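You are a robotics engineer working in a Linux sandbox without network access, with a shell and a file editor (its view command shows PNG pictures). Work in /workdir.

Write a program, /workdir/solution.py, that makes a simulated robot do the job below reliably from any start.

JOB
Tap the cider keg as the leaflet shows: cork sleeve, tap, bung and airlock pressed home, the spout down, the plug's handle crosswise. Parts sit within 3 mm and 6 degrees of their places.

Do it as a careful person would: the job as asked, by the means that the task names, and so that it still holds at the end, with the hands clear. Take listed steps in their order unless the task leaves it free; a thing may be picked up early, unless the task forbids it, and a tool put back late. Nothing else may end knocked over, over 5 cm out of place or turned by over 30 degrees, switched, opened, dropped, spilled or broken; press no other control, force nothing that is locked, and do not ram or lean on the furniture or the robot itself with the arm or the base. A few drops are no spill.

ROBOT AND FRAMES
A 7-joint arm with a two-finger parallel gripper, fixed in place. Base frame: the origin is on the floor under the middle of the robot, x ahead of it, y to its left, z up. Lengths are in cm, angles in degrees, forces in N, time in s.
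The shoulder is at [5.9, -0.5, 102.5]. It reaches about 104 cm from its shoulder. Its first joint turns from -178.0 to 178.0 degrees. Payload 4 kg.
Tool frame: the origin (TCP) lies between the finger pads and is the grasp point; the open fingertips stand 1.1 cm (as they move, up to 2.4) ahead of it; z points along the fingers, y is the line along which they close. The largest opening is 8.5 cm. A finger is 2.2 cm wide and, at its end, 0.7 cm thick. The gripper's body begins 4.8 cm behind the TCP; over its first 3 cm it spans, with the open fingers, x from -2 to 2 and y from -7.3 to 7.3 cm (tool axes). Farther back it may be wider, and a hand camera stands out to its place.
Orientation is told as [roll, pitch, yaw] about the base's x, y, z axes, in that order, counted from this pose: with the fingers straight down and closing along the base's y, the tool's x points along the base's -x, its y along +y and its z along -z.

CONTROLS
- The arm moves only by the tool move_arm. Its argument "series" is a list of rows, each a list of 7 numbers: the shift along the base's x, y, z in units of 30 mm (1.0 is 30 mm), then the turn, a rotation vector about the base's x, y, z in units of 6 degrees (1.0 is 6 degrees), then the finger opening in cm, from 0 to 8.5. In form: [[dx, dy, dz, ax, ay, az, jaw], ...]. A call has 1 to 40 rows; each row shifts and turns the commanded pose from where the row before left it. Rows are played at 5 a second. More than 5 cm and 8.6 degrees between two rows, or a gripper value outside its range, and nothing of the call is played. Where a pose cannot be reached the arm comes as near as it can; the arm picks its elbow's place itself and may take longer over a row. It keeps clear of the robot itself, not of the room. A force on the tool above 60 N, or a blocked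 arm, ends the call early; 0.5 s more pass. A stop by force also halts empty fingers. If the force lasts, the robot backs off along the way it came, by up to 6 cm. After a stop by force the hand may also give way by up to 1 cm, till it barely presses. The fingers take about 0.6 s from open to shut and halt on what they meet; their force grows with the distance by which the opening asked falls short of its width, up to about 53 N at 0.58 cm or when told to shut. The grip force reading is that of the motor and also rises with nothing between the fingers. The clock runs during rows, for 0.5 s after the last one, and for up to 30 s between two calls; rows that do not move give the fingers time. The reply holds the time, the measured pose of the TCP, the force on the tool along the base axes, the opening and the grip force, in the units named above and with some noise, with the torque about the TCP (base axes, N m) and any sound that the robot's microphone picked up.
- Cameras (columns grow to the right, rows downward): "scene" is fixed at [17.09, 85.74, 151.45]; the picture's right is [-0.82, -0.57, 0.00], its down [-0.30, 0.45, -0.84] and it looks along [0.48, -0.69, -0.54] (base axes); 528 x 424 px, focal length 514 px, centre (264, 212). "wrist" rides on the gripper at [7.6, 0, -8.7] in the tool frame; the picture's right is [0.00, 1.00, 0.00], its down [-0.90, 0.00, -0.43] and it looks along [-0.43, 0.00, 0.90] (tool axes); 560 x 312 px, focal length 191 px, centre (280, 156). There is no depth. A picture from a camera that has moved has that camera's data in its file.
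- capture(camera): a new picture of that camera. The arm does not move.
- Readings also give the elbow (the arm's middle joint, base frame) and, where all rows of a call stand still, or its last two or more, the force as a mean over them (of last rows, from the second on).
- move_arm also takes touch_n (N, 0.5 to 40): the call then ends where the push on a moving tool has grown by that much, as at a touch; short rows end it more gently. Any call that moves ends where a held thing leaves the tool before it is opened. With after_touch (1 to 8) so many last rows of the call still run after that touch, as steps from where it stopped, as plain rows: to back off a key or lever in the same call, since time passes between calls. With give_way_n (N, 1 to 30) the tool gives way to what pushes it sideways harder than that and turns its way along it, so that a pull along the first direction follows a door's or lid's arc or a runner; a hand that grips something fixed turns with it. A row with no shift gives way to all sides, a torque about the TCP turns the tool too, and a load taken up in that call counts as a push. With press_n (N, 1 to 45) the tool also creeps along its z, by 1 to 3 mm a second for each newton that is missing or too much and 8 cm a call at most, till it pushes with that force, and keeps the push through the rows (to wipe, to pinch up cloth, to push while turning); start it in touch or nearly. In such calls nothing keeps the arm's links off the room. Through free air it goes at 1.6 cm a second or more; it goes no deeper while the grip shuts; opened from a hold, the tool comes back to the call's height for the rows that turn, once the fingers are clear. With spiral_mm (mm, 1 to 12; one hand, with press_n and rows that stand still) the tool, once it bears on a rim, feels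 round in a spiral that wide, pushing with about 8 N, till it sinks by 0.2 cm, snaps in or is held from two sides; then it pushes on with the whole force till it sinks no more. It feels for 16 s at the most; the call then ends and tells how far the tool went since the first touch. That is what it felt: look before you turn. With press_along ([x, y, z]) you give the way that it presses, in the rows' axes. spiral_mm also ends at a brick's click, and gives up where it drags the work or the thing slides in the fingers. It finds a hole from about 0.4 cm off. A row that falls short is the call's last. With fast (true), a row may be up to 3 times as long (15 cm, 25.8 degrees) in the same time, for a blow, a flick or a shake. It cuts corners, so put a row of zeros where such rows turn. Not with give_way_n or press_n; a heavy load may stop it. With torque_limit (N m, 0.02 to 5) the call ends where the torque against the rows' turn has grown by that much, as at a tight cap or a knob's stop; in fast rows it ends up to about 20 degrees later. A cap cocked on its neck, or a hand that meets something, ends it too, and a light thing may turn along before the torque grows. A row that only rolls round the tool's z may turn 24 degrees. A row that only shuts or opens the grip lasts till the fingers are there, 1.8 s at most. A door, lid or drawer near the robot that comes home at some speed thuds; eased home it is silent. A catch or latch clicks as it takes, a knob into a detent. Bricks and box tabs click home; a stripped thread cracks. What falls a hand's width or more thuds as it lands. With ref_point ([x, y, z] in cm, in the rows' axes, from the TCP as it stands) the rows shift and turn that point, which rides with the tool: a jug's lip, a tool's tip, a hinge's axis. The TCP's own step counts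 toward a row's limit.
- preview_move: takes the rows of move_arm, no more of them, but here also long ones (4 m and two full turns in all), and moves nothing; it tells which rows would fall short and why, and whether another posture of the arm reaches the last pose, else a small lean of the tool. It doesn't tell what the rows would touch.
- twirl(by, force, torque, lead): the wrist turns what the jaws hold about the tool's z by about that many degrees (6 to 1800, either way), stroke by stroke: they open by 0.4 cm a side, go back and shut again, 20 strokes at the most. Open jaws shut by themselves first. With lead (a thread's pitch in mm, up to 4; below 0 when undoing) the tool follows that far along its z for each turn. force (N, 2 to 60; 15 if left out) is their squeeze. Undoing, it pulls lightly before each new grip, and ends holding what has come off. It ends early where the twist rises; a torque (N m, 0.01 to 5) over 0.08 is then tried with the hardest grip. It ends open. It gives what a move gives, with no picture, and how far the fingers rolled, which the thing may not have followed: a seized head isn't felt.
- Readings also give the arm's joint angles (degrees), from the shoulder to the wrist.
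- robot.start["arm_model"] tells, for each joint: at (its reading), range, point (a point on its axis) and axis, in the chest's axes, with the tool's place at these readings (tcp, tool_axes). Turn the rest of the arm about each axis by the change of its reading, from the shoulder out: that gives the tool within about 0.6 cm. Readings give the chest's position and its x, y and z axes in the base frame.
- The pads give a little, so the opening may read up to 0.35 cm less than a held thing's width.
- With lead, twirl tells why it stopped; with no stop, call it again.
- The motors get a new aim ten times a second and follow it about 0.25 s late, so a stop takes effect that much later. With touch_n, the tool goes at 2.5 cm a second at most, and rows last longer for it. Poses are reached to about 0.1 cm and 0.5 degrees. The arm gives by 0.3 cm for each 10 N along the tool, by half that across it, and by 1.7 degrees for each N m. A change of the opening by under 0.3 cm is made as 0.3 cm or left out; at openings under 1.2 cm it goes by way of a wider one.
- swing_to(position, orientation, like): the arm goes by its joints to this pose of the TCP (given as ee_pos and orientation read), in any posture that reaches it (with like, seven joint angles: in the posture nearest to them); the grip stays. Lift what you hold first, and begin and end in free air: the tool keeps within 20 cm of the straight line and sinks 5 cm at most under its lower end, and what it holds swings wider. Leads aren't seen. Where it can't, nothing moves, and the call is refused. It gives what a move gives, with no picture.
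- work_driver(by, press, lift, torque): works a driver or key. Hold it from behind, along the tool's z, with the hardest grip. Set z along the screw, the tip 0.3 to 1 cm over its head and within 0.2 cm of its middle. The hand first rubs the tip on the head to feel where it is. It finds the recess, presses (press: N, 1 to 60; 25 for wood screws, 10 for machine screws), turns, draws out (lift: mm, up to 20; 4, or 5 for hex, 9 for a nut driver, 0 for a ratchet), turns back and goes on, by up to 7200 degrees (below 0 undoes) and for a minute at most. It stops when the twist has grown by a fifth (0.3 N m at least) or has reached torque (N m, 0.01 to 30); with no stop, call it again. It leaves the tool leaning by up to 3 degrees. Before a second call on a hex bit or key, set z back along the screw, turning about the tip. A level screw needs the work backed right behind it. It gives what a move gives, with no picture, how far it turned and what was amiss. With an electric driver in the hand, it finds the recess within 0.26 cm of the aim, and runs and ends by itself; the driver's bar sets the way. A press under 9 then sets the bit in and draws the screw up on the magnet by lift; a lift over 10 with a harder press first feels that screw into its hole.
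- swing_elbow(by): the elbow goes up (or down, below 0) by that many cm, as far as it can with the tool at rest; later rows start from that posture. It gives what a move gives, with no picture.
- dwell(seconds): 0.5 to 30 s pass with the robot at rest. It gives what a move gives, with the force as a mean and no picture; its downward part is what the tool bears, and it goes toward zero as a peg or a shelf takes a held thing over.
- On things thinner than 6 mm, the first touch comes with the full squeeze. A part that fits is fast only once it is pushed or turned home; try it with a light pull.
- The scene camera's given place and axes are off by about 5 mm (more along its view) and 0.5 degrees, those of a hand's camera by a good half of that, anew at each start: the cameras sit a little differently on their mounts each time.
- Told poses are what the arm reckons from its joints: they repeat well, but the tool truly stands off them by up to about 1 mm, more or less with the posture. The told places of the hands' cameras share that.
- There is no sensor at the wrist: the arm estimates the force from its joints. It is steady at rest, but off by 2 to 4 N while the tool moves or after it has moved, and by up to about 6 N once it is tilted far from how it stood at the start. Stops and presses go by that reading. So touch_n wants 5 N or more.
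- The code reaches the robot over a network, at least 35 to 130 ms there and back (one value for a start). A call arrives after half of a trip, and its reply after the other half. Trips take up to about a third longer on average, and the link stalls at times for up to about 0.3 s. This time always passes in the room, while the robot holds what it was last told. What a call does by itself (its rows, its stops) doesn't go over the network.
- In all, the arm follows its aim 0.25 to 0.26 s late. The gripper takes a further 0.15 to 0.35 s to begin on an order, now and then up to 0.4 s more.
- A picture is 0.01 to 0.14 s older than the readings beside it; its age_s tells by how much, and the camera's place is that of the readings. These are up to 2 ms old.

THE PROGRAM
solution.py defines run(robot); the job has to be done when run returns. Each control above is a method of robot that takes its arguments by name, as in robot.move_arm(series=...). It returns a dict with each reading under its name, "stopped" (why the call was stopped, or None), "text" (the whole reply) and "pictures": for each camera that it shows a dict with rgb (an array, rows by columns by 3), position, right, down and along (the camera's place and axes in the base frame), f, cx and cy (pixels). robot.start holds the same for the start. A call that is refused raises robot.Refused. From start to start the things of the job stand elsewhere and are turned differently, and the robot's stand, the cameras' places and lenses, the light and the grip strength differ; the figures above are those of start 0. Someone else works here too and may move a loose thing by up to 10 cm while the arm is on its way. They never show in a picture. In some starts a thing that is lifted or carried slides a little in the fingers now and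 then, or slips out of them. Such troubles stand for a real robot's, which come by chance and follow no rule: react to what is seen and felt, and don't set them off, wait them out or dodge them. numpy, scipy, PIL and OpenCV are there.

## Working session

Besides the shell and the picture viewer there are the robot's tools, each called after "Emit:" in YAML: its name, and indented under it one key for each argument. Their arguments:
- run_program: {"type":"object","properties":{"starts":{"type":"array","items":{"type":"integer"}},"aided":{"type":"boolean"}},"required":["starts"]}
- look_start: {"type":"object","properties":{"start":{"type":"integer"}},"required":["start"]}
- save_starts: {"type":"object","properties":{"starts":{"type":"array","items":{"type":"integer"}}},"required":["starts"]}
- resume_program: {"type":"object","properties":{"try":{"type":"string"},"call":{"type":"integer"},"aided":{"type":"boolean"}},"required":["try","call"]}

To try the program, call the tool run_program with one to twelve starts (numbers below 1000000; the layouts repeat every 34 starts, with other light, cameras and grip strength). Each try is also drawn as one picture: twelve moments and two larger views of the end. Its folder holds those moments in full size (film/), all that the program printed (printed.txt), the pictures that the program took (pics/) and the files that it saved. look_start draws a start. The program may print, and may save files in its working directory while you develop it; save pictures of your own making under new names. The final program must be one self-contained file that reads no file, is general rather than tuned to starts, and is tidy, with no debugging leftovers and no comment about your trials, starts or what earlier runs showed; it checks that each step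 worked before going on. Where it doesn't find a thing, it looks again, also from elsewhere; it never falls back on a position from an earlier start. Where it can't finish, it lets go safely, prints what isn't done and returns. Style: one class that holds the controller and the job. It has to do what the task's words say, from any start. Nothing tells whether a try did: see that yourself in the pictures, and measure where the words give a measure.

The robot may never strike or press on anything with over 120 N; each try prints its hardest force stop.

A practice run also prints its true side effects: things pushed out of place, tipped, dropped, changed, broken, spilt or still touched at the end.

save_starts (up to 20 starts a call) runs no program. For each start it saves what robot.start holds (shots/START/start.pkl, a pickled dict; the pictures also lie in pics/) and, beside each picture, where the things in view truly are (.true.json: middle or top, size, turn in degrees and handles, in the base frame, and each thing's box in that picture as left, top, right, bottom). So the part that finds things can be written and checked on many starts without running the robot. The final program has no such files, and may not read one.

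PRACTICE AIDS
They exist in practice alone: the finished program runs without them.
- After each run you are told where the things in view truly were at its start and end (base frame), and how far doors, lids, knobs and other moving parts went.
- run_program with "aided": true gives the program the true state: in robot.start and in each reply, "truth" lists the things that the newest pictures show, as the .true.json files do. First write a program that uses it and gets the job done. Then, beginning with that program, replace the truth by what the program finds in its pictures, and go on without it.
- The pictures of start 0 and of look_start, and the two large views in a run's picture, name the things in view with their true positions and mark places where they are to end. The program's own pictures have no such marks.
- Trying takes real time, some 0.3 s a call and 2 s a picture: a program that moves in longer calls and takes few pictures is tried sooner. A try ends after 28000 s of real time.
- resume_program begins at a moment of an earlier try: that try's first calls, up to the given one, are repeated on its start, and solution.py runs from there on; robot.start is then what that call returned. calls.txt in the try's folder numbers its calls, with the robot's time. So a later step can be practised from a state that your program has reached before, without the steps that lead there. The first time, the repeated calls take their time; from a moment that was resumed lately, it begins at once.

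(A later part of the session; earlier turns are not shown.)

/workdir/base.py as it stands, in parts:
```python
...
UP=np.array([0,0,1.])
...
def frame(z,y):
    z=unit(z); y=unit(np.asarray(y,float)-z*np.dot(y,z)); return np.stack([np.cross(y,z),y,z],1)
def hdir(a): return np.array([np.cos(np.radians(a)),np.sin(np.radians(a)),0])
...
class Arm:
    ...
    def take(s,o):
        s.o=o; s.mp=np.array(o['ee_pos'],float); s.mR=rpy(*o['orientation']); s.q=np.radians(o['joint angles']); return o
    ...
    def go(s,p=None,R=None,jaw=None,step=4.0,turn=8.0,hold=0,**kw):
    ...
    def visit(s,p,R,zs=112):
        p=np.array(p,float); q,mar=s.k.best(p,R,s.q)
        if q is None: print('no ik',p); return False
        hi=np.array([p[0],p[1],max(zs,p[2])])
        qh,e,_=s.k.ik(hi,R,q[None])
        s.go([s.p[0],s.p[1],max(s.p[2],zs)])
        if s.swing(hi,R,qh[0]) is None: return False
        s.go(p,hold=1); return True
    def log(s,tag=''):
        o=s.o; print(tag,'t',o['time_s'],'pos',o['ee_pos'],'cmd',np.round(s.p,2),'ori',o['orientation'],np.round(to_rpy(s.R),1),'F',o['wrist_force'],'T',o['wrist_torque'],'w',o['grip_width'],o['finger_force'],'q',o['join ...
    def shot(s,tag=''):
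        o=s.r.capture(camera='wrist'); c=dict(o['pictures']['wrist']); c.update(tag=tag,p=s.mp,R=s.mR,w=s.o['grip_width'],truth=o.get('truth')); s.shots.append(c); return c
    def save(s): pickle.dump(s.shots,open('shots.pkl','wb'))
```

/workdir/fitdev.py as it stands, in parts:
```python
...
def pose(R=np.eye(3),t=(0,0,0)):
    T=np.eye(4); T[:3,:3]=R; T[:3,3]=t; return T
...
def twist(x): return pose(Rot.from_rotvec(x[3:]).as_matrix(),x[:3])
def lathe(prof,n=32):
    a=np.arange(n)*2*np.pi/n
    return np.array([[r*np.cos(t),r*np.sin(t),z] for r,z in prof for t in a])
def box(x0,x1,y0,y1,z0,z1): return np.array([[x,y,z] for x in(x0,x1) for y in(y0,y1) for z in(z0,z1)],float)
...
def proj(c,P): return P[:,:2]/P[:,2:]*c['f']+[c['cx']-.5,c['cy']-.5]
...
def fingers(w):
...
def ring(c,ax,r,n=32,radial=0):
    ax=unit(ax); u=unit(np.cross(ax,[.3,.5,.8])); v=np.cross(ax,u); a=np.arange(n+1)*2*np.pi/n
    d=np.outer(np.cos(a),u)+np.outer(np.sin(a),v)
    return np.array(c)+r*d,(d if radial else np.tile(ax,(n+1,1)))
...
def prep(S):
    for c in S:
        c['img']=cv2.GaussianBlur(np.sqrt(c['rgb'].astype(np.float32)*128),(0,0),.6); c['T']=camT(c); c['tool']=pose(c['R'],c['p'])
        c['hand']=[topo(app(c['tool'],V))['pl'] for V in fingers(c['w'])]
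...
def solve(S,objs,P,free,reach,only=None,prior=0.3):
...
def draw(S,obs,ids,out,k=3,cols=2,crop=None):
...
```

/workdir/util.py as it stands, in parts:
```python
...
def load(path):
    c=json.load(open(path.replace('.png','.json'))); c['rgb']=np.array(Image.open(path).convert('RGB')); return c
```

View /workdir/pics/a.png

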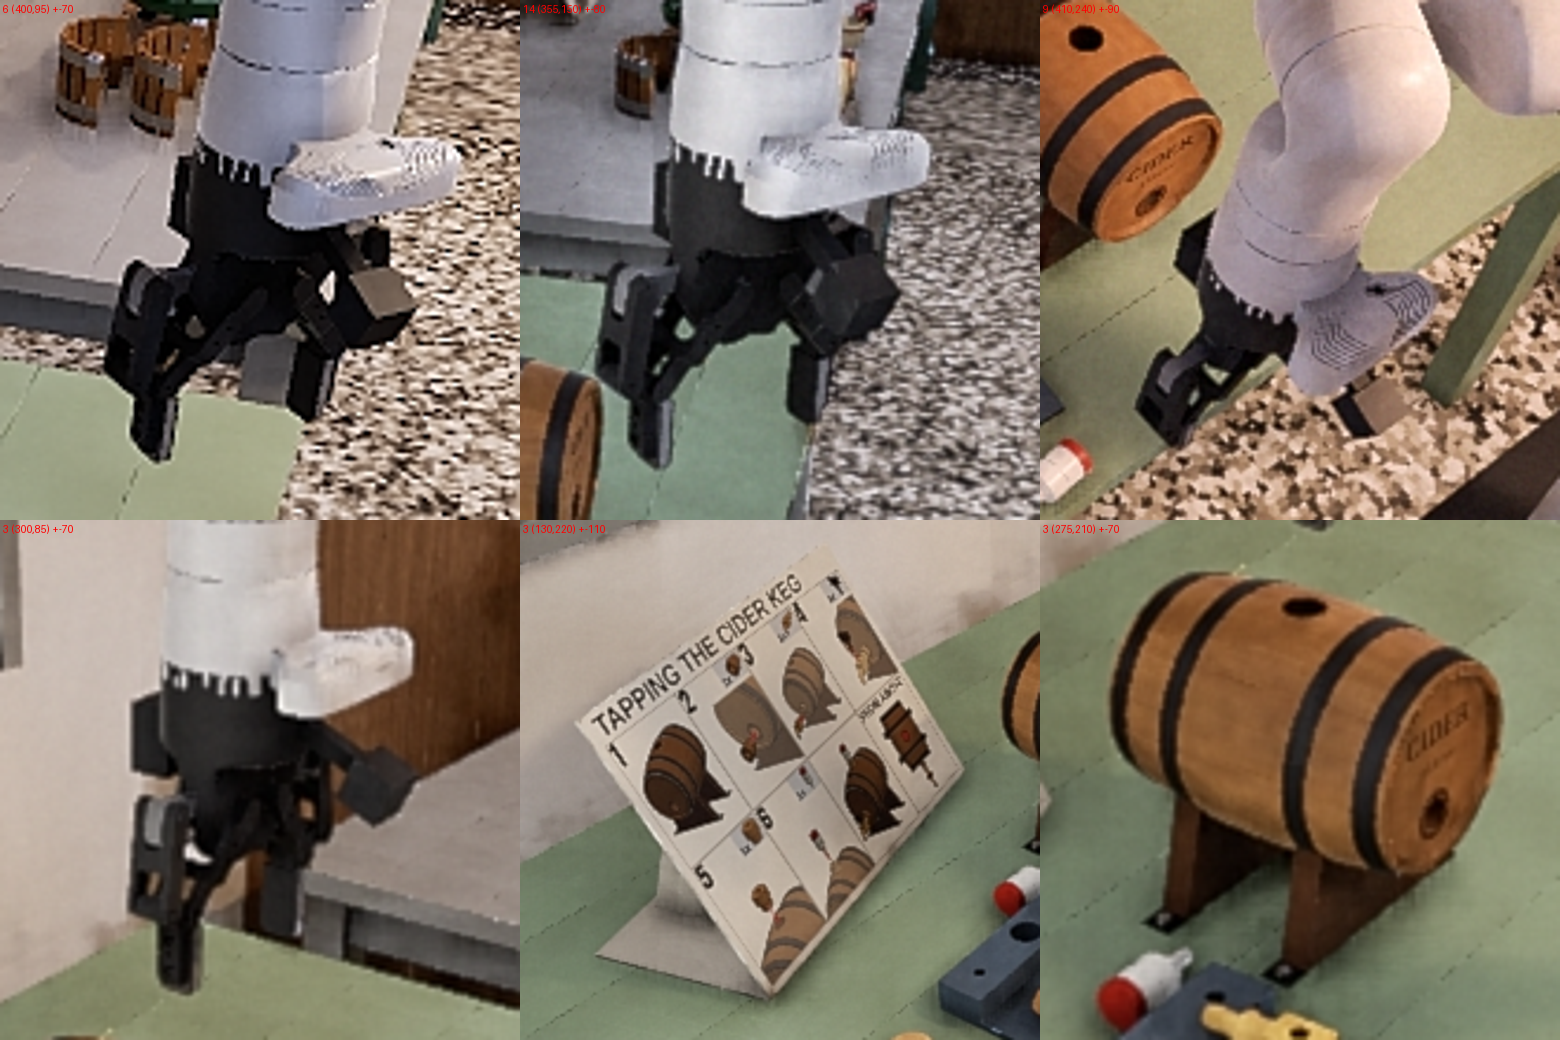

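```bash
cd /workdir; cat > shapes.py <<'EOF'
from fitdev import *
ZX=np.array([[0,0,1],[1,0,0],[0,1,0.]])   # local z -> x, local y -> z
def flat(x,y,yaw,z=74): return pose(Rot.from_euler('z',yaw,degrees=True).as_matrix(),(x,y,z))
def keg(P):
    L,H=P['kL'],P['kH']; r=lambda x: P['kR']-(P['kR']-P['kr'])*(x/L)**2
    xs=np.linspace(-1,1,11)*L
    body=lathe([(r(x),x) for x in xs],48)@ZX.T+[0,0,H]
    marks=[ring([s*P[k],0,H],[1,0,0],r(P[k])+.05,48,1) for k in('k1','k2','k3','k4') for s in(-1,1)]
    top=ring([0,0,0],[0,0,1],P['kb']); top[0][:,2]=H+np.sqrt(r(top[0][:,0])**2-top[0][:,1]**2)+P['kbz']; marks.append(top)
    marks+= [ring([-P['kF'],0,P['kT']],[-1,0,0],P['kt']),ring([-P['kF'],0,P['kT']],[-1,0,0],P['kt2'])]
    S=[body]
    for s in(-1,1):
        a,b=s*5-P['cw'],s*5+P['cw']
        S.append(np.vstack([box(a,b,-P['c0'],P['c0'],0,.01),box(a,b,-P['c1'],P['c1'],7.99,8)]))
        S.append(box(s*5-P['fw'],s*5+P['fw'],-P['fl'],P['fl'],0,.2))
    return (S,marks),flat(P['kx'],P['ky'],P['ka'])
def board(P):
    S=[box(-8,8,-10,10,0,.8),box(P['b0'],P['b1'],-10,10,0,P['bh']),box(P['t0'],P['t1'],P['ty']-P['tw'],P['ty']+P['tw'],.8,P['th'])]
    M=[ring([P['bx0'],y,P['bh']],UP,P[k]) for y,k in((-7,'br0'),(0,'br1'),(7,'br2'))]
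    return (S,M),flat(P['bx'],P['by'],P['ba'])
def six(P,n,R): return pose(Rot.from_rotvec(np.radians([P[n+'a'],P[n+'b'],P[n+'c']])).as_matrix()@R,[P[n+'x'],P[n+'y'],P[n+'z']])
BACK=frame([-1,0,0],[0,0,1])
def sleeve(P):
    c=P['sch']; l=P['sl']
    S=[lathe([(P['sr']-c,-l),(P['sr'],-l+c),(P['sr'],0)]),lathe([(P['sR'],0),(P['sR'],3.8-l-.1),(P['sR']-.1,3.8-l)])]
    return (S,[ring([0,0,3.8-l],UP,P['sh'])]),six(P,'S',BACK)
def bung(P):
    c=P['uch']; l=P['ul']
    S=[lathe([(P['ur']-c,-l),(P['ur'],-l+c),(P['ur'],0)]),lathe([(P['uR'],0),(P['uR'],3.4-l-P['uc2']),(P['uR']-P['uc2'],3.4-l)])]
    return (S,[ring([0,0,3.4-l],UP,P['uh'])]),six(P,'U',np.eye(3))
def tap(P):
    S=[lathe([(P['ar']-.2,-P['al']),(P['ar'],-P['al']+.3),(P['ar'],0)],24),lathe([(P['aR']-.1,0),(P['aR'],.3),(P['aR']-.15,P['a1'])],24),lathe([(P['an'],P['a1']),(P['an'],P['a2'])],24),
       box(-P['aw'],P['aw'],-P['ad'],P['au'],P['a2'],P['a3'])]
    disc=lambda y,z,a: lathe([(P['as'],0)],16)@Rot.from_euler('x',a,degrees=True).as_matrix().T+[0,y,z]
    D=[disc(0,P['a3'],0),disc(0,P['a4'],10),disc(P['a5y'],P['a5'],50),disc(P['a6y'],P['a6'],82),disc(P['a7y'],P['a7'],90)]
    S+=[np.vstack(D[i:i+2]) for i in range(4)]
    return (S,[ring([0,P['au'],P['ah']],[0,1,0],P['ahr'])]),six(P,'A',BACK)
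def plug(P):
    l=P['pl']; c=P['pc']; t=5.1-l
    S=[lathe([(P['pr']-.15,-l),(P['pr'],-l+.3),(P['pr'],0)],24),lathe([(P['pR'],0),(P['pR'],P['p1'])],24),lathe([(P['pn'],P['p1']),(P['pn'],P['p2'])],24),
       np.vstack([box(-P['pw']+c,P['pw']-c,-P['pt'],P['pt'],P['p2']+c,t-c),box(-P['pw'],P['pw'],-P['pt']+c,P['pt']-c,P['p2']+c,t-c),box(-P['pw']+c,P['pw']-c,-P['pt']+c,P['pt']-c,P['p2'],t)])]
    return (S,[]),six(P,'P',np.eye(3))
def lock(P):
    l=P['ll']
    S=[lathe([(P['lr']-.15,-l),(P['lr'],-l+.4),(P['lr'],0)],24),lathe([(P['lR'],0),(P['lR'],P['l1'])],24),lathe([(P['lR'],P['l1']),(P['lB'],P['l2']),(P['lB'],P['l3'])]),lathe([(P['lC'],P['l3']),(P['lC'],7.4-l-.15),(P['lC']-.15,7.4-l)])]
    return (S,[]),six(P,'L',frame([0,1,0],[0,0,1]))
P0=dict(hx=0,hy=0,hz=0,ha=0,hb=0,hc=0,kx=69.4,ky=-2,ka=0,kL=10.8,kH=14,kR=7.8,kr=6.6,k1=4.1,k2=5.6,k3=8.6,k4=10.1,kb=1.5,kbz=0,kF=10.2,kT=10,kt=1.2,kt2=1.8,cw=.7,c0=7.8,c1=5.5,fw=1,fl=9.8,
 bx=53.8,by=19.6,ba=0,b0=3,b1=8,bh=3.4,t0=-4.7,t1=-1,ty=-4,tw=1.2,th=3,bx0=5.5,br0=.6,br1=1.6,br2=.55,
 Sx=51.6,Sy=25.6,Sz=76.4,Sa=0,Sb=0,Sc=0,sch=.15,sl=1.8,sr=1.2,sR=1.6,sh=.7,
 Ux=58.7,Uy=37.9,Uz=75.6,Ua=0,Ub=0,Uc=0,uch=.15,ul=1.6,ur=1.5,uR=2,uc2=.15,uh=.55,
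 Ax=55.4,Ay=15.6,Az=78.5,Aa=0,Ab=0,Ac=0,ar=.7,al=2.5,aR=1.2,a1=.9,an=1.05,a2=2.3,a3=5.9,aw=1.3,ad=1.5,au=1.5,a4=6.9,a5=7.7,a5y=-.4,a6=8.0,a6y=-1.2,a7=8.05,a7y=-2.3,ah=4.1,ahr=.6,
 Px=67.9,Py=18.7,Pz=76.4,Pa=0,Pb=0,Pc=30,pl=2.4,pc=.25,pr=.55,pR=.95,p1=.4,pn=.6,p2=.9,pw=2,pt=.5,
 Lx=66.35,Ly=10.1,Lz=75.55,La=2,Lb=0,Lc=2,ll=1.9,lr=.5,lR=.85,l1=.4,lB=1.55,l2=1.1,l3=4.5,lC=1.7); P0['as']=.7
OB=dict(keg=keg,board=board,sleeve=sleeve,bung=bung,tap=tap,plug=plug,lock=lock)
EOF
cat > t2.py <<'EOF'
from shapes import *
S=pickle.load(open('runs/006_start0/shots.pkl','rb'))[:25]; prep(S); P=dict(P0)
he='hx hy hz ha hb hc'.split()
for r in (6,4,3): solve(S,OB,P,he+'bx by ba Sx Sy Ux Uy Ax Ay'.split(),r,['board','sleeve','bung','tap'])
print({k:round(P[k],2) for k in he})
for r in (8,6,5,4): obs=solve(S,OB,P,'kx ky ka kL kH kR kr k1 k2 k3 k4 kb kF kT kt kt2'.split(),r,['keg'])
free=[k for k in P if k not in 'Sa Ua Ub Uc Pa Pb Lb kbz'.split()]
for r in (4,3,3,2,2,2): obs=solve(S,OB,P,free,r,prior=.5)
print({k:round(float(v),2) for k,v in P.items()})
pickle.dump(P,open('P.pkl','wb'))
draw(S,obs,[0,4,5,7,9,16],'pics/a.png',k=2,cols=2)
EOF
time python3 t2.py
```

```text
reach 6 n 9802 med 0.572 step 0.189
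reach 4 n 9812 med 0.495 step 0.025
reach 3 n 9831 med 0.465 step 0.029
{'hx': np.float64(-0.1), 'hy': np.float64(-0.2), 'hz': np.float64(-0.19), 'ha': np.float64(-0.21), 'hb': np.float64(0.03), 'hc': np.float64(-0.01)}
reach 8 n 4492 med 0.692 step 0.492
reach 6 n 4488 med 0.472 step 0.191
reach 5 n 4501 med 0.443 step 0.034
reach 4 n 4515 med 0.428 step 0.019
reach 4 n 16112 med 0.333 step 4.402
reach 3 n 16247 med 0.31 step 2.445
reach 3 n 16268 med 0.307 step 0.761
reach 2 n 16305 med 0.296 step 0.239
reach 2 n 16108 med 0.292 step 0.181
reach 2 n 16268 med 0.292 step 0.127
{'hx': -0.09, 'hy': -0.19, 'hz': -0.18, 'ha': -0.19, 'hb': 0.02, 'hc': -0.01, 'kx': 69.43, 'ky': -2.0, 'ka': -0.04, 'kL': 10.64, 'kH': 13.46, 'kR': 8.31, 'kr': 7.15, 'k1': 4.19, 'k2': 5.81, 'k3': 8.98, 'k4': 10.6, 'kb': 1.47, 'kbz': 0.0, 'kF': 10.2, 'kT': 10.0, 'kt': 1.2, 'kt2': 1.8, 'cw': 1.05, 'c0': 7.96, 'c1': 6.27, 'fw': 1.15, 'fl': 9.95, 'bx': 53.86, 'by': 19.64, 'ba': 0.16, 'b0': 3.17, 'b1': 7.95, 'bh': 3.38, 't0': -4.29, 't1': -1.19, 'ty': -4.0, 'tw': 1.27, 'th': 3.21, 'bx0': 5.57, 'br0': 0.63, 'br1': 1.52, 'br2': 0.52, 'Sx': 51.62, 'Sy': 25.63, 'Sz': 76.42, 'Sa': 0.0, 'Sb': 0.52, 'Sc': 0.02, 'sch': 0.12, 'sl': 1.81, 'sr': 1.21, 'sR': 1.62, 'sh': 0.69, 'Ux': 58.73, 'Uy': 37.86, 'Uz': 75.56, 'Ua': 0.0, 'Ub': 0.0, 'Uc': 0.0, 'uch': 0.19, 'ul': 1.59, 'ur': 1.45, 'uR': 1.99, 'uc2': 0.17, 'uh': 0.47, 'Ax': 55.36, 'Ay': 15.65, 'Az': 78.61, 'Aa': 0.23, 'Ab': -0.11, 'Ac': 0.18, 'ar': 0.73, 'al': 2.59, 'aR': 1.26, 'a1': 1.05, 'an': 1.14, 'a2': 2.21, 'a3': 5.81, 'aw': 1.31, 'ad': 1.39, 'au': 1.39, 'a4': 6.95, 'a5': 7.54, 'a5y': -0.55, 'a6': 8.0, 'a6y': -2.35, 'a7': 7.94, 'a7y': -2.29, 'ah': 4.0, 'ahr': 0.6, 'Px': 67.94, 'Py': 18.66, 'Pz': 76.49, 'Pa': 0.0, 'Pb': 0.0, 'Pc': 29.78, 'pl': 2.54, 'pc': 0.23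, 'pr': 0.53, 'pR': 0.92, 'p1': 0.36, 'pn': 0.92, 'p2': 0.62, 'pw': 1.94, 'pt': 0.54, 'Lx': 66.17, 'Ly': 10.18, 'Lz': 75.58, 'La': 1.54, 'Lb': 0.0, 'Lc': -6.15, 'll': 1.96, 'lr': 0.52, 'lR': 0.86, 'l1': 0.01, 'lB': 1.64, 'l2': 1.12, 'l3': 4.42, 'lC': 1.67, 'as': 0.79}
real	0m10.942s
user	0m15.869s
sys	0m0.435s
```

View /workdir/pics/a.png

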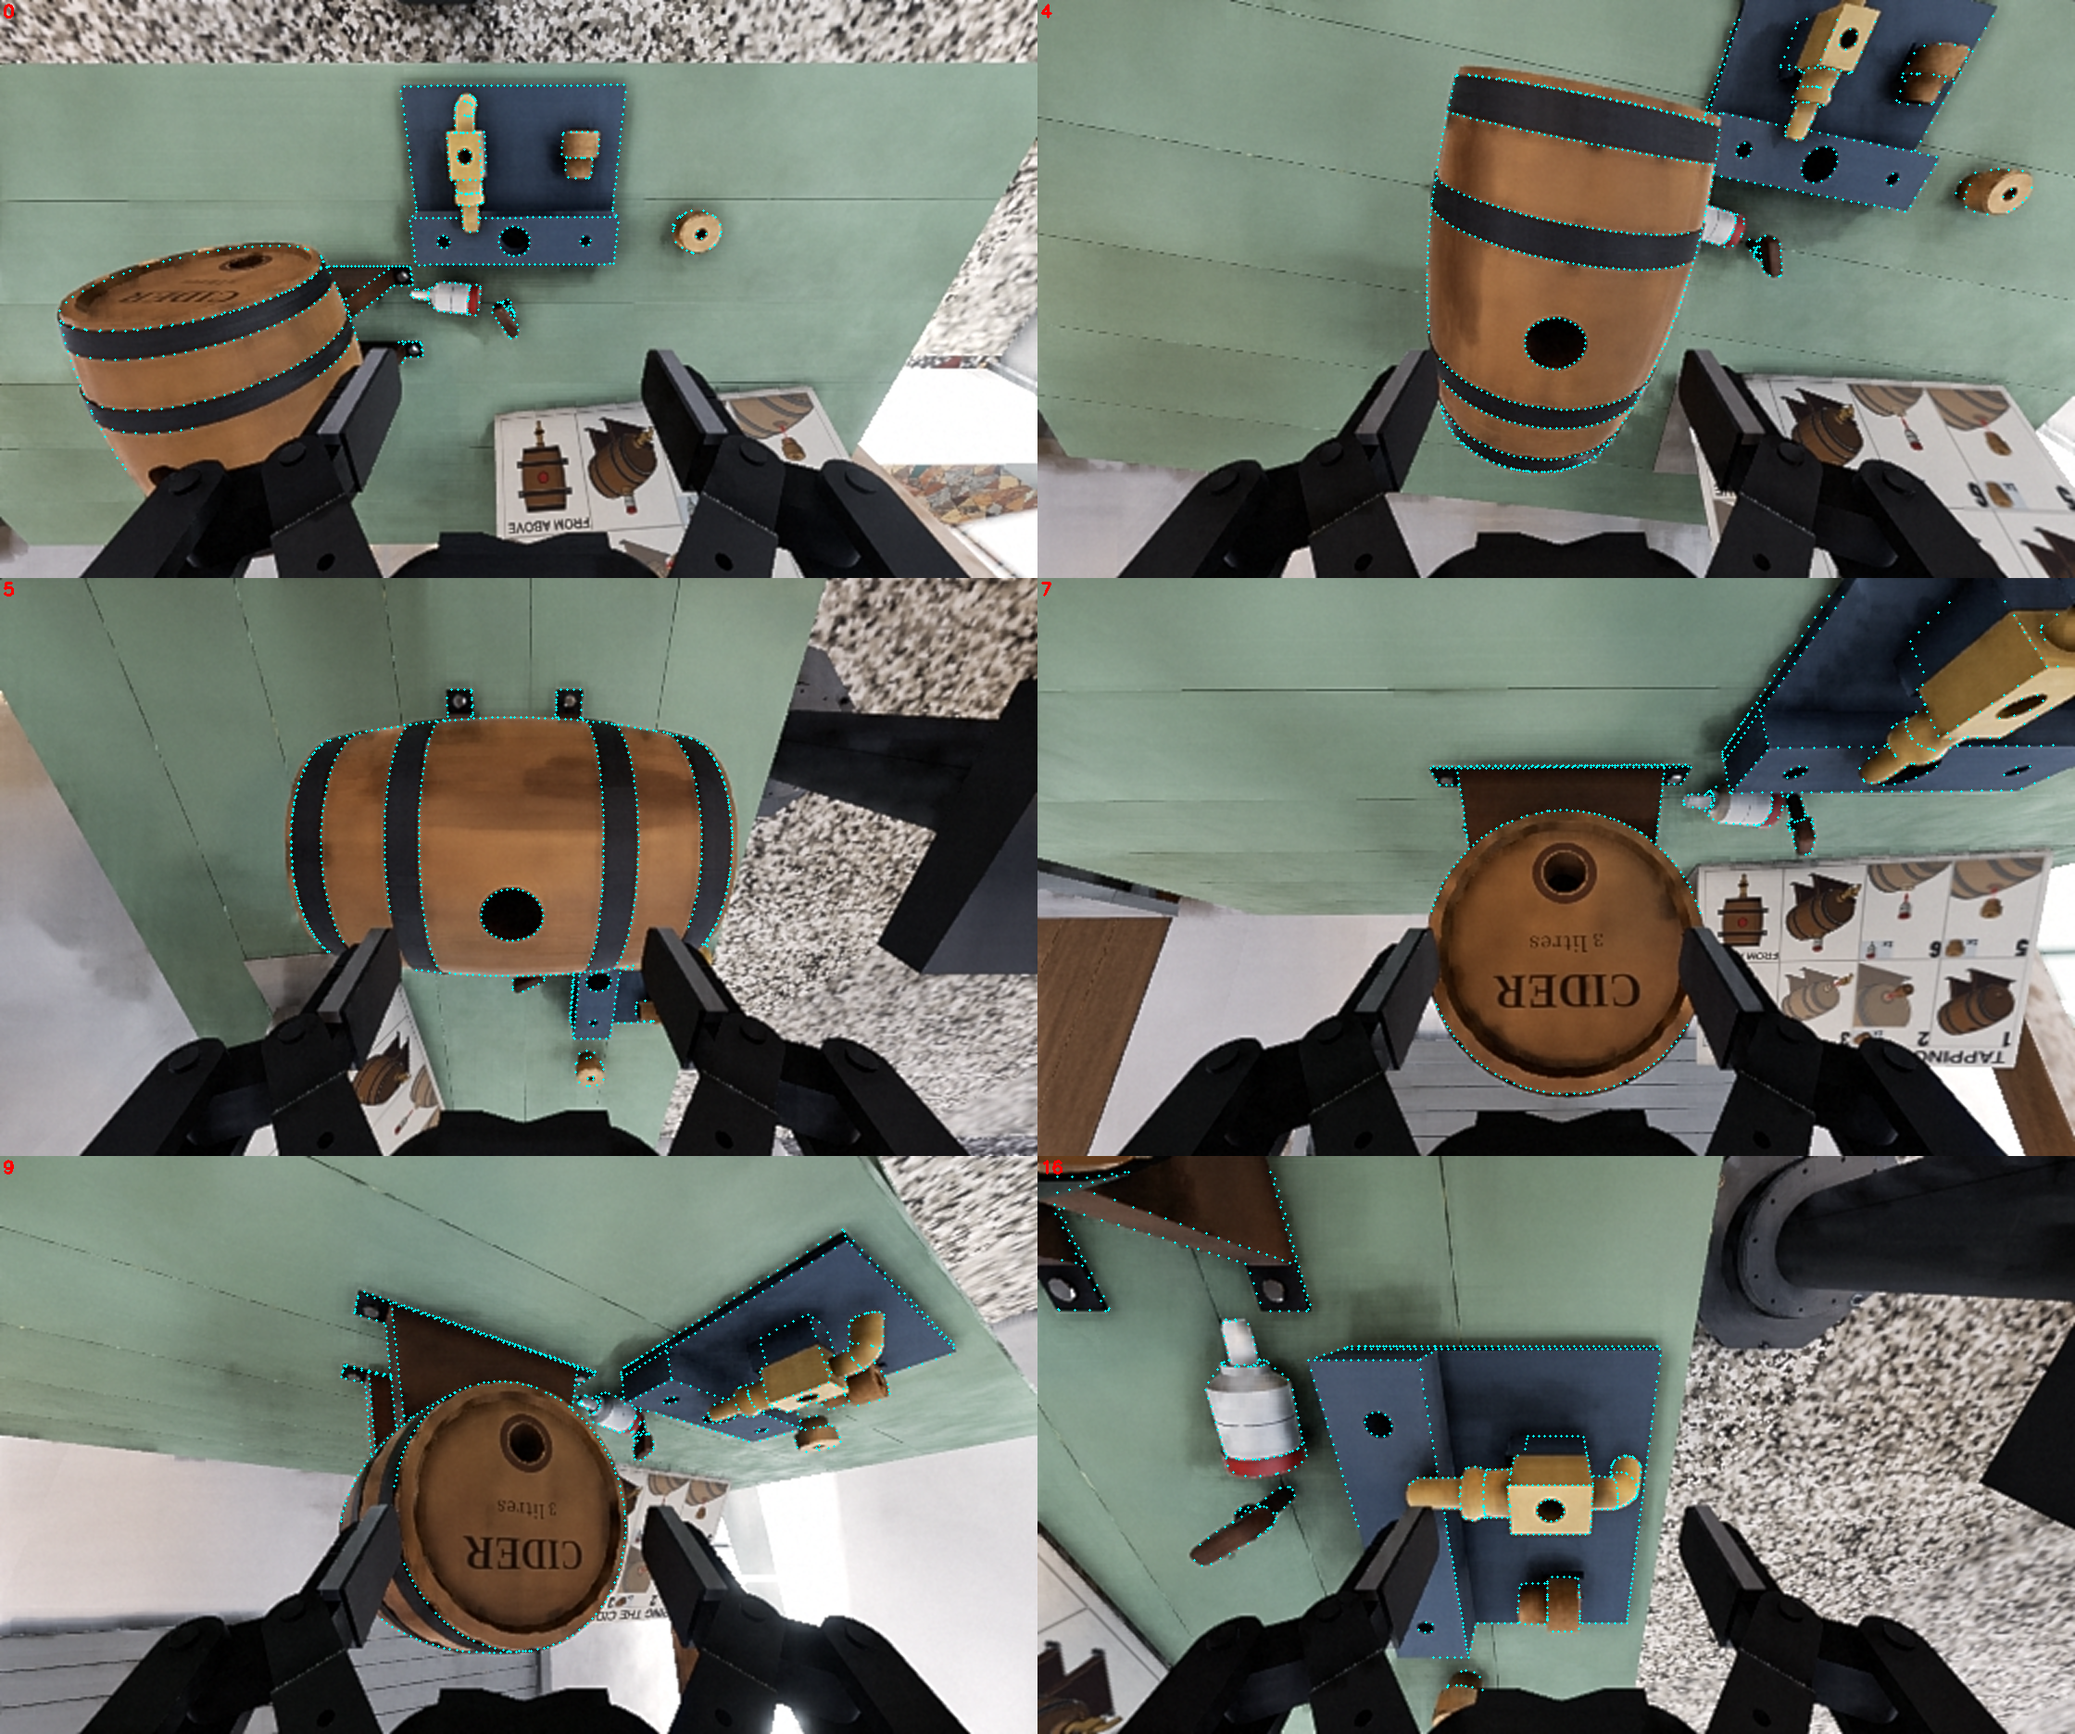

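```bash
cd /workdir; python3 - <<'EOF'
import re
s=open('shapes.py').read()
s=s.replace("marks+= [ring([-P['kF'],0,P['kT']],[-1,0,0],P['kt']),ring([-P['kF'],0,P['kT']],[-1,0,0],P['kt2'])]","")
s+='''
def head(P):
    return ([box(0,.1,0,.1,12,12.1)],[ring([-P['kF'],P['kY'],P['kT']],[-1,0,0],P['kt']),ring([-P['kF'],P['kY'],P['kT']],[-1,0,0],P['kt2'])]),flat(P['kx'],P['ky'],P['ka'])
def leaf(P):
    a=np.radians(P['Ft']); u=np.array([np.cos(a),0,np.sin(a)]); n=np.array([-np.sin(a),0,np.cos(a)])
    V=np.array([u*h+[0,y,P['Fz']]-n*t for h in(0,P['Fh']) for y in(-P['Fw'],P['Fw']) for t in(0,.3)])
    return ([V],[]),flat(P['Fx'],P['Fy'],P['Fa'])
'''
open('shapes.py','w').write(s)
EOF
cat > t3.py <<'EOF'
from shapes import *
S=pickle.load(open('runs/006_start0/shots.pkl','rb')); prep(S); P=pickle.load(open('P.pkl','rb'))
P.update(kL=11,kr=7.08,kY=0,a6=8.0,a6y=-1.2,a7=8.05,a7y=-2.3,l1=.4,Lc=2,Lx=66.35,lB=1.55,pn=.6,Fx=83.3,Fy=37.6,Fa=7,Ft=55,Fh=32,Fw=21.1,Fz=.2)
for r in (2,1.5,1.5): solve(S[:25],OB,P,'kx ky ka kL kH kR kr k1 k2 k3 k4 kb kbz'.split(),r,['keg'])
for r in (3,2,1.5): obs=solve(S[7:10]+[S[14],S[0]],dict(head=head),P,'kF kT kt kt2 kY'.split(),r)
draw(S[7:10]+[S[14],S[0]],obs,range(5),'pics/b.png',cols=5,crop='head',k=6)
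for r in (3,2,2,1.5): obs=solve(S[:25],OB,P,'Lx Ly Lz La Lc ll lr lR l1 lB l2 l3 lC a4 a5 a5y a6 a7 a7y as pr pR p1 p2 pw pt pl Pz'.split(),r,['lock','tap','plug'],prior=.1)
draw(S,obs,[1,11,16,18,23],'pics/c.png',cols=5,crop='lock',k=6)
draw(S,obs,[10,11,16,17,18],'pics/d.png',cols=5,crop='tap',k=6)
draw(S,obs,[13,16,17,22,23],'pics/e.png',cols=5,crop='plug',k=6)
O=dict(OB,leaf=leaf)
for r in (10,8,6,4,3,2): obs=solve(S[:25],O,P,'Fx Fy Fa Ft Fh Fw'.split(),r,['leaf'],prior=2)
draw(S,obs,[1,3,7,24],'pics/f.png',cols=4,k=1)
print({k:round(float(v),2) for k,v in P.items()})
pickle.dump(P,open('P2.pkl','wb'))
f=cv2.imread('pics/f.png'); f=cv2.resize(f,(2000,279))
cv2.imwrite('pics/a.png',cv2.resize(np.vstack([cv2.imread(f'pics/{c}.png') for c in 'bcde']+[f]),None,fx=.8,fy=.8,interpolation=cv2.INTER_AREA))
EOF
time python3 t3.py
```

```text
reach 2 n 4608 med 0.293 step 0.051
reach 1.5 n 4601 med 0.283 step 0.019
reach 1.5 n 4601 med 0.282 step 0.005
reach 3 n 216 med 0.162 step 0.184
reach 2 n 211 med 0.144 step 0.002
reach 1.5 n 211 med 0.129 step 0.002
reach 3 n 4458 med 0.396 step 0.21
reach 2 n 4496 med 0.368 step 0.102
reach 2 n 4514 med 0.362 step 0.118
reach 1.5 n 4523 med 0.347 step 0.069
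reach 10 n 1011 med 1.236 step 3.508
reach 8 n 1001 med 1.09 step 3.176
reach 6 n 971 med 1.017 step 0.209
reach 4 n 968 med 0.933 step 0.282
reach 3 n 973 med 0.835 step 0.326
reach 2 n 971 med 0.744 step 0.188
{'hx': -0.09, 'hy': -0.19, 'hz': -0.18, 'ha': -0.19, 'hb': 0.02, 'hc': -0.01, 'kx': 69.42, 'ky': -2.0, 'ka': -0.01, 'kL': 10.98, 'kH': 13.49, 'kR': 8.32, 'kr': 7.01, 'k1': 4.19, 'k2': 5.81, 'k3': 8.98, 'k4': 10.61, 'kb': 1.47, 'kbz': -0.05, 'kF': 10.39, 'kT': 10.02, 'kt': 1.15, 'kt2': 1.79, 'cw': 1.05, 'c0': 7.96, 'c1': 6.27, 'fw': 1.15, 'fl': 9.95, 'bx': 53.86, 'by': 19.64, 'ba': 0.16, 'b0': 3.17, 'b1': 7.95, 'bh': 3.38, 't0': -4.29, 't1': -1.19, 'ty': -4.0, 'tw': 1.27, 'th': 3.21, 'bx0': 5.57, 'br0': 0.63, 'br1': 1.52, 'br2': 0.52, 'Sx': 51.62, 'Sy': 25.63, 'Sz': 76.42, 'Sa': 0.0, 'Sb': 0.52, 'Sc': 0.02, 'sch': 0.12, 'sl': 1.81, 'sr': 1.21, 'sR': 1.62, 'sh': 0.69, 'Ux': 58.73, 'Uy': 37.86, 'Uz': 75.56, 'Ua': 0.0, 'Ub': 0.0, 'Uc': 0.0, 'uch': 0.19, 'ul': 1.59, 'ur': 1.45, 'uR': 1.99, 'uc2': 0.17, 'uh': 0.47, 'Ax': 55.36, 'Ay': 15.65, 'Az': 78.61, 'Aa': 0.23, 'Ab': -0.11, 'Ac': 0.18, 'ar': 0.73, 'al': 2.59, 'aR': 1.26, 'a1': 1.05, 'an': 1.14, 'a2': 2.21, 'a3': 5.81, 'aw': 1.31, 'ad': 1.39, 'au': 1.39, 'a4': 6.97, 'a5': 7.5, 'a5y': -0.48, 'a6': 7.73, 'a6y': -1.2, 'a7': 7.97, 'a7y': -2.3, 'ah': 4.0, 'ahr': 0.6, 'Px': 67.94, 'Py': 18.66, 'Pz': 76.49, 'Pa': 0.0, 'Pb': 0.0, 'Pc': 29.78, 'pl': 2.53, 'pc': 0.23, 'pr': 0.53, 'pR': 0.91, 'p1': 0.37, 'pn': 0.6, 'p2': 0.63, 'pw': 1.94, 'pt': 0.54, 'Lx': 66.51, 'Ly': 10.24, 'Lz': 75.57, 'La': 1.71, 'Lb': 0.0, 'Lc': 1.5, 'll': 1.98, 'lr': 0.7, 'lR': 0.79, 'l1': 0.28, 'lB': 1.65, 'l2': 0.96, 'l3': 4.44, 'lC': 1.54, 'as': 0.79, 'kY': 0.0, 'Fx': 83.33, 'Fy': 38.1, 'Fa': 5.17, 'Ft': 61.96, 'Fh': 29.15, 'Fw': 21.34, 'Fz': 0.2}
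real	0m2.910s
user	0m4.355s
sys	0m0.176s
```

View /workdir/pics/a.png

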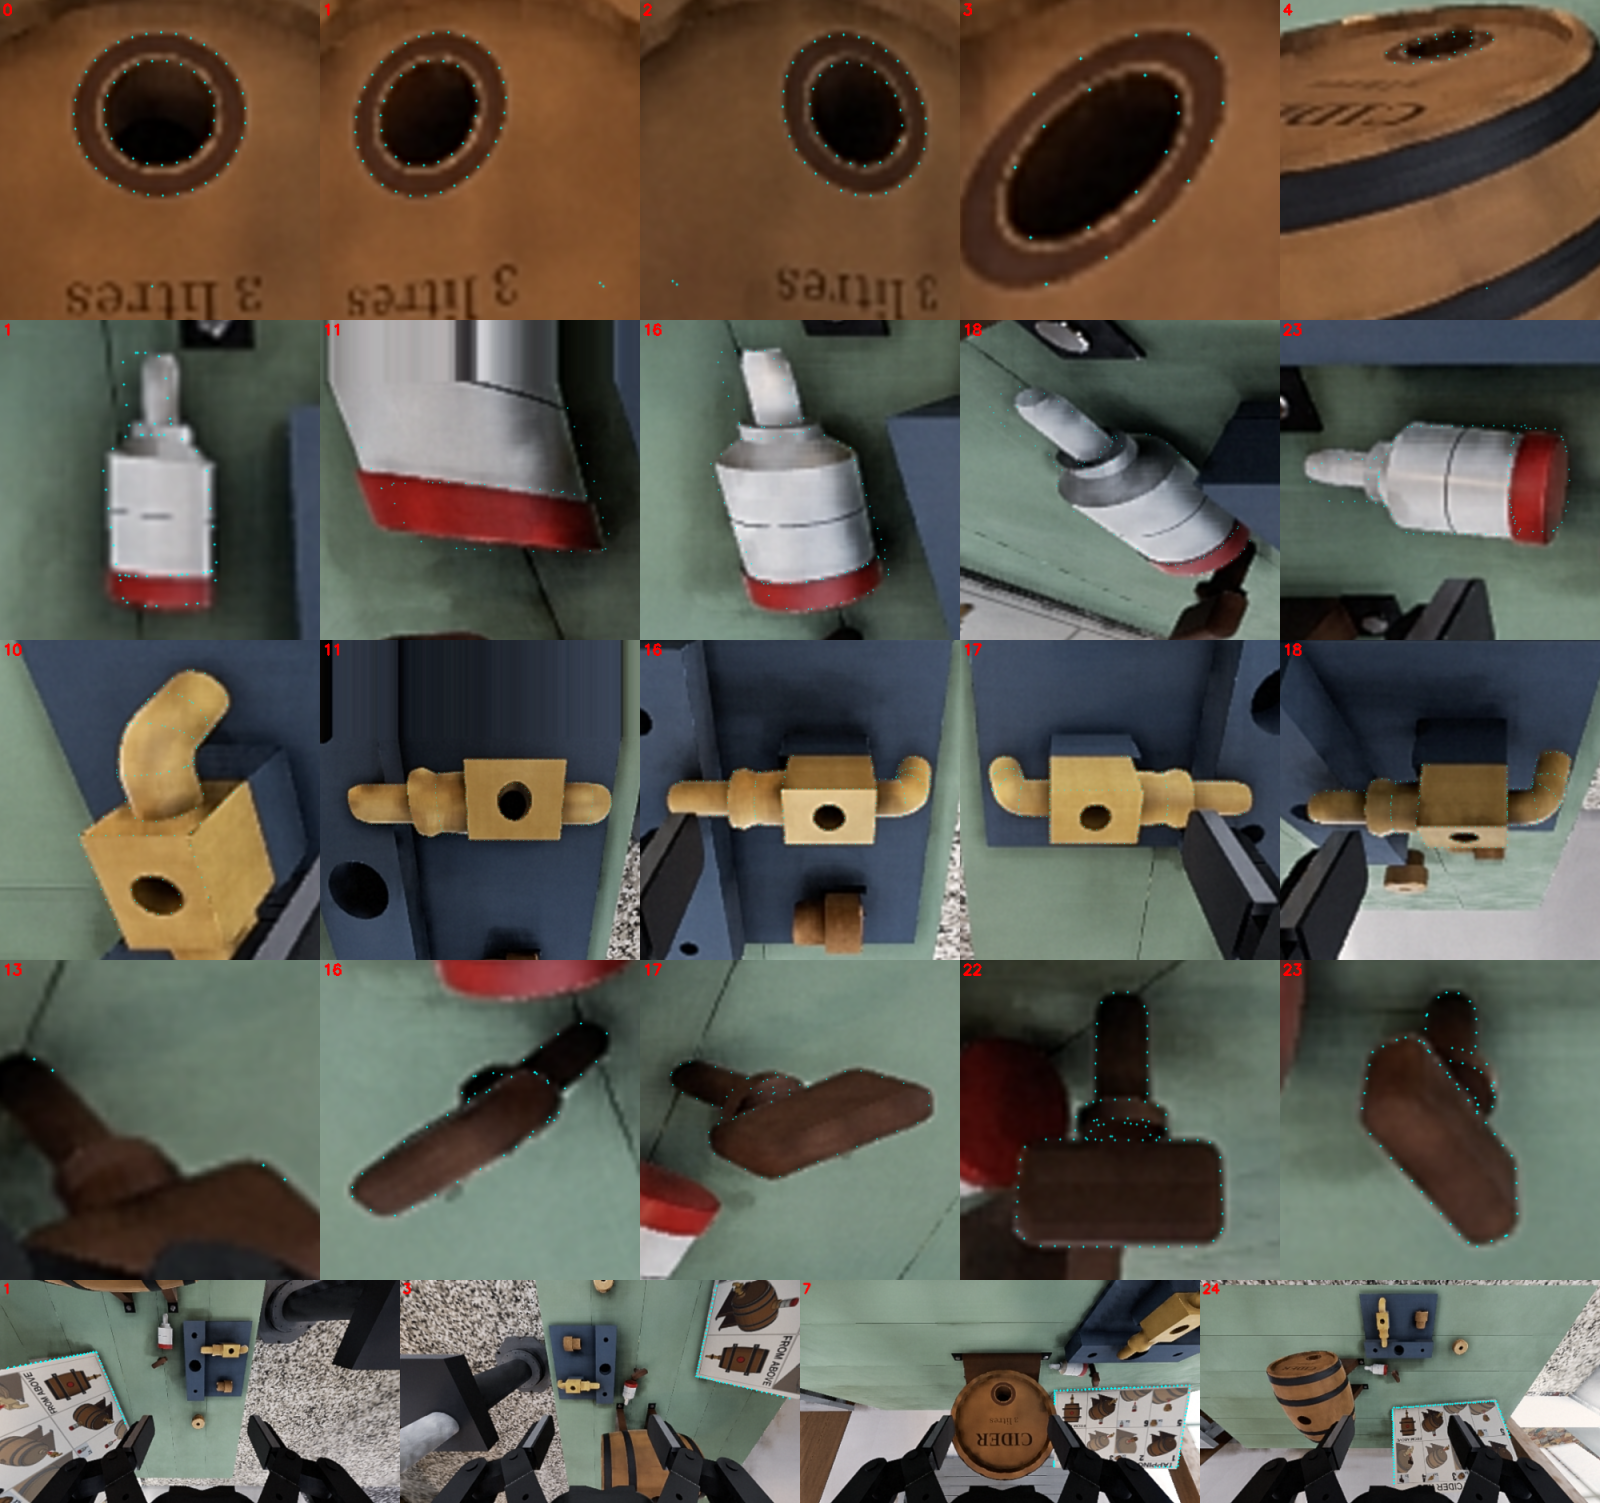

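```bash
cd /workdir; cat > t4.py <<'EOF'
from shapes import *
S=pickle.load(open('runs/006_start0/shots.pkl','rb')); prep(S); P=pickle.load(open('P2.pkl','rb'))
P.update(Lx=66.17,Ly=10.18,Lz=75.58,La=1.5,Lc=-6.15,ll=2,lr=.5,lR=.86,l1=.4,lB=1.6,l2=1.1,l3=4.4,lC=1.7)
for r in (2,2,1.5,1.5): obs=solve(S[:25],OB,P,'Lx Ly Lz La Lc ll lr lR l1 lB l2 l3 lC'.split(),r,['lock'],prior=.05)
print({k:round(float(v),2) for k,v in P.items() if k[0] in 'lL'})
draw(S,obs,[1,11,16,18,23],'pics/c.png',cols=5,crop='lock',k=3)
pickle.dump(P,open('P3.pkl','wb'))
he=twist(np.r_[[P[k] for k in('hx','hy','hz')],np.radians([P[k] for k in('ha','hb','hc')])])
ims=[]
for i in (24,26,30):
    c=S[i]; im=cv2.resize(np.uint8(255*(c['rgb']/255.)**.5),None,fx=3,fy=3,interpolation=cv2.INTER_CUBIC)
    for V in fingers(c['w']):
        X=app(np.linalg.inv(c['T']@he)@c['tool'],V); X[:,2]=np.maximum(X[:,2],.3); uv=(proj(c,X)+.5)*3-.5
        cv2.polylines(im,[cv2.convexHull(np.round(uv).astype(np.int32))],True,(255,255,0),1)
    ims.append(im[480:])
cv2.imwrite('pics/a.png',np.vstack([np.vstack(ims)[...,::-1],cv2.resize(cv2.imread('pics/c.png'),(1680,336))]))
print(np.linalg.inv(S[24]['tool'])@S[24]['T'])
EOF
python3 t4.py
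cat base.py > solution.py; cat >> solution.py <<'EOF'
def tilt(az,th,flip=False): return frame(np.sin(np.radians(th))*hdir(az)-np.cos(np.radians(th))*UP,hdir(az+90)*(-1 if flip else 1))
def tip(w): return 2.42-5.75+np.sqrt(5.75**2-(w/2-0.57)**2)
def truth(a):
    c=a.shot()
    for t in c['truth']:
        if t['name'][-4:] not in('oard','flet'): print('   ',t['name'],t['centre'],t['yaw'],t['tilt'])
def press(a,d,n,rows=5,**kw):
    o=a.take(a.r.move_arm(series=[[0,0,0,0,0,0,a.jaw]]*rows,press_n=n,press_along=[float(x) for x in d],**kw))
    print('PRESS',n,kw,' | '.join(l for l in o['text'].split('\n') if not l.startswith(('chest','elbow','joint'))))
    a.p=a.mp.copy(); return o
def run(robot):
    a=Arm(robot); X=np.array([1.,0,0])
    R=tilt(0,25); z=R[:,2]; off=np.array([-1.2,0,-.4])-z*tip(3.2)
    p=np.array([51.62,25.62,76.4])+off
    a.go(jaw=5); a.visit(p+[0,0,5],R,108); a.shot(); a.go(p,step=1,hold=2); a.log('at'); a.shot(); a.go(jaw=0,hold=2); a.log('shut'); a.go(p+[0,0,4],step=1); truth(a)
    hole=np.array([69.42-10.4,-2,84.])
    a.visit(hole+off-X*4,R,108); a.log('pre'); truth(a)
    a.go(hole+off-X*2.1,step=1,hold=2); a.log('near'); truth(a)
    press(a,X,10,spiral_mm=4); truth(a)
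    for n in (20,30,40,45): press(a,X,n); truth(a)
    a.go(a.mp-X*.5,hold=2); a.log('relax'); a.go(jaw=5,hold=2); a.log('open'); a.go(a.p-X*4,step=1); truth(a)
    a.save()
EOF
```

```text
reach 2 n 1051 med 0.296 step 0.036
reach 2 n 1085 med 0.286 step 0.011
reach 1.5 n 1083 med 0.278 step 0.006
reach 1.5 n 1098 med 0.283 step 0.009
{'Lx': 66.18, 'Ly': 10.17, 'Lz': 75.58, 'La': 1.5, 'Lb': 0.0, 'Lc': -6.14, 'll': 1.96, 'lr': 0.53, 'lR': 0.9, 'l1': 0.42, 'lB': 1.64, 'l2': 1.05, 'l3': 4.42, 'lC': 1.67}
[[ 3.23595366e-04 -9.03332366e-01 -4.28941175e-01  7.53989470e+00]
 [ 9.99999382e-01 -1.63980495e-04  1.09974067e-03  6.48029895e-02]
 [-1.06376933e-03 -4.28941265e-01  9.03331755e-01 -8.70730662e+00]
 [ 0.00000000e+00  0.00000000e+00  0.00000000e+00  1.00000000e+00]]
```

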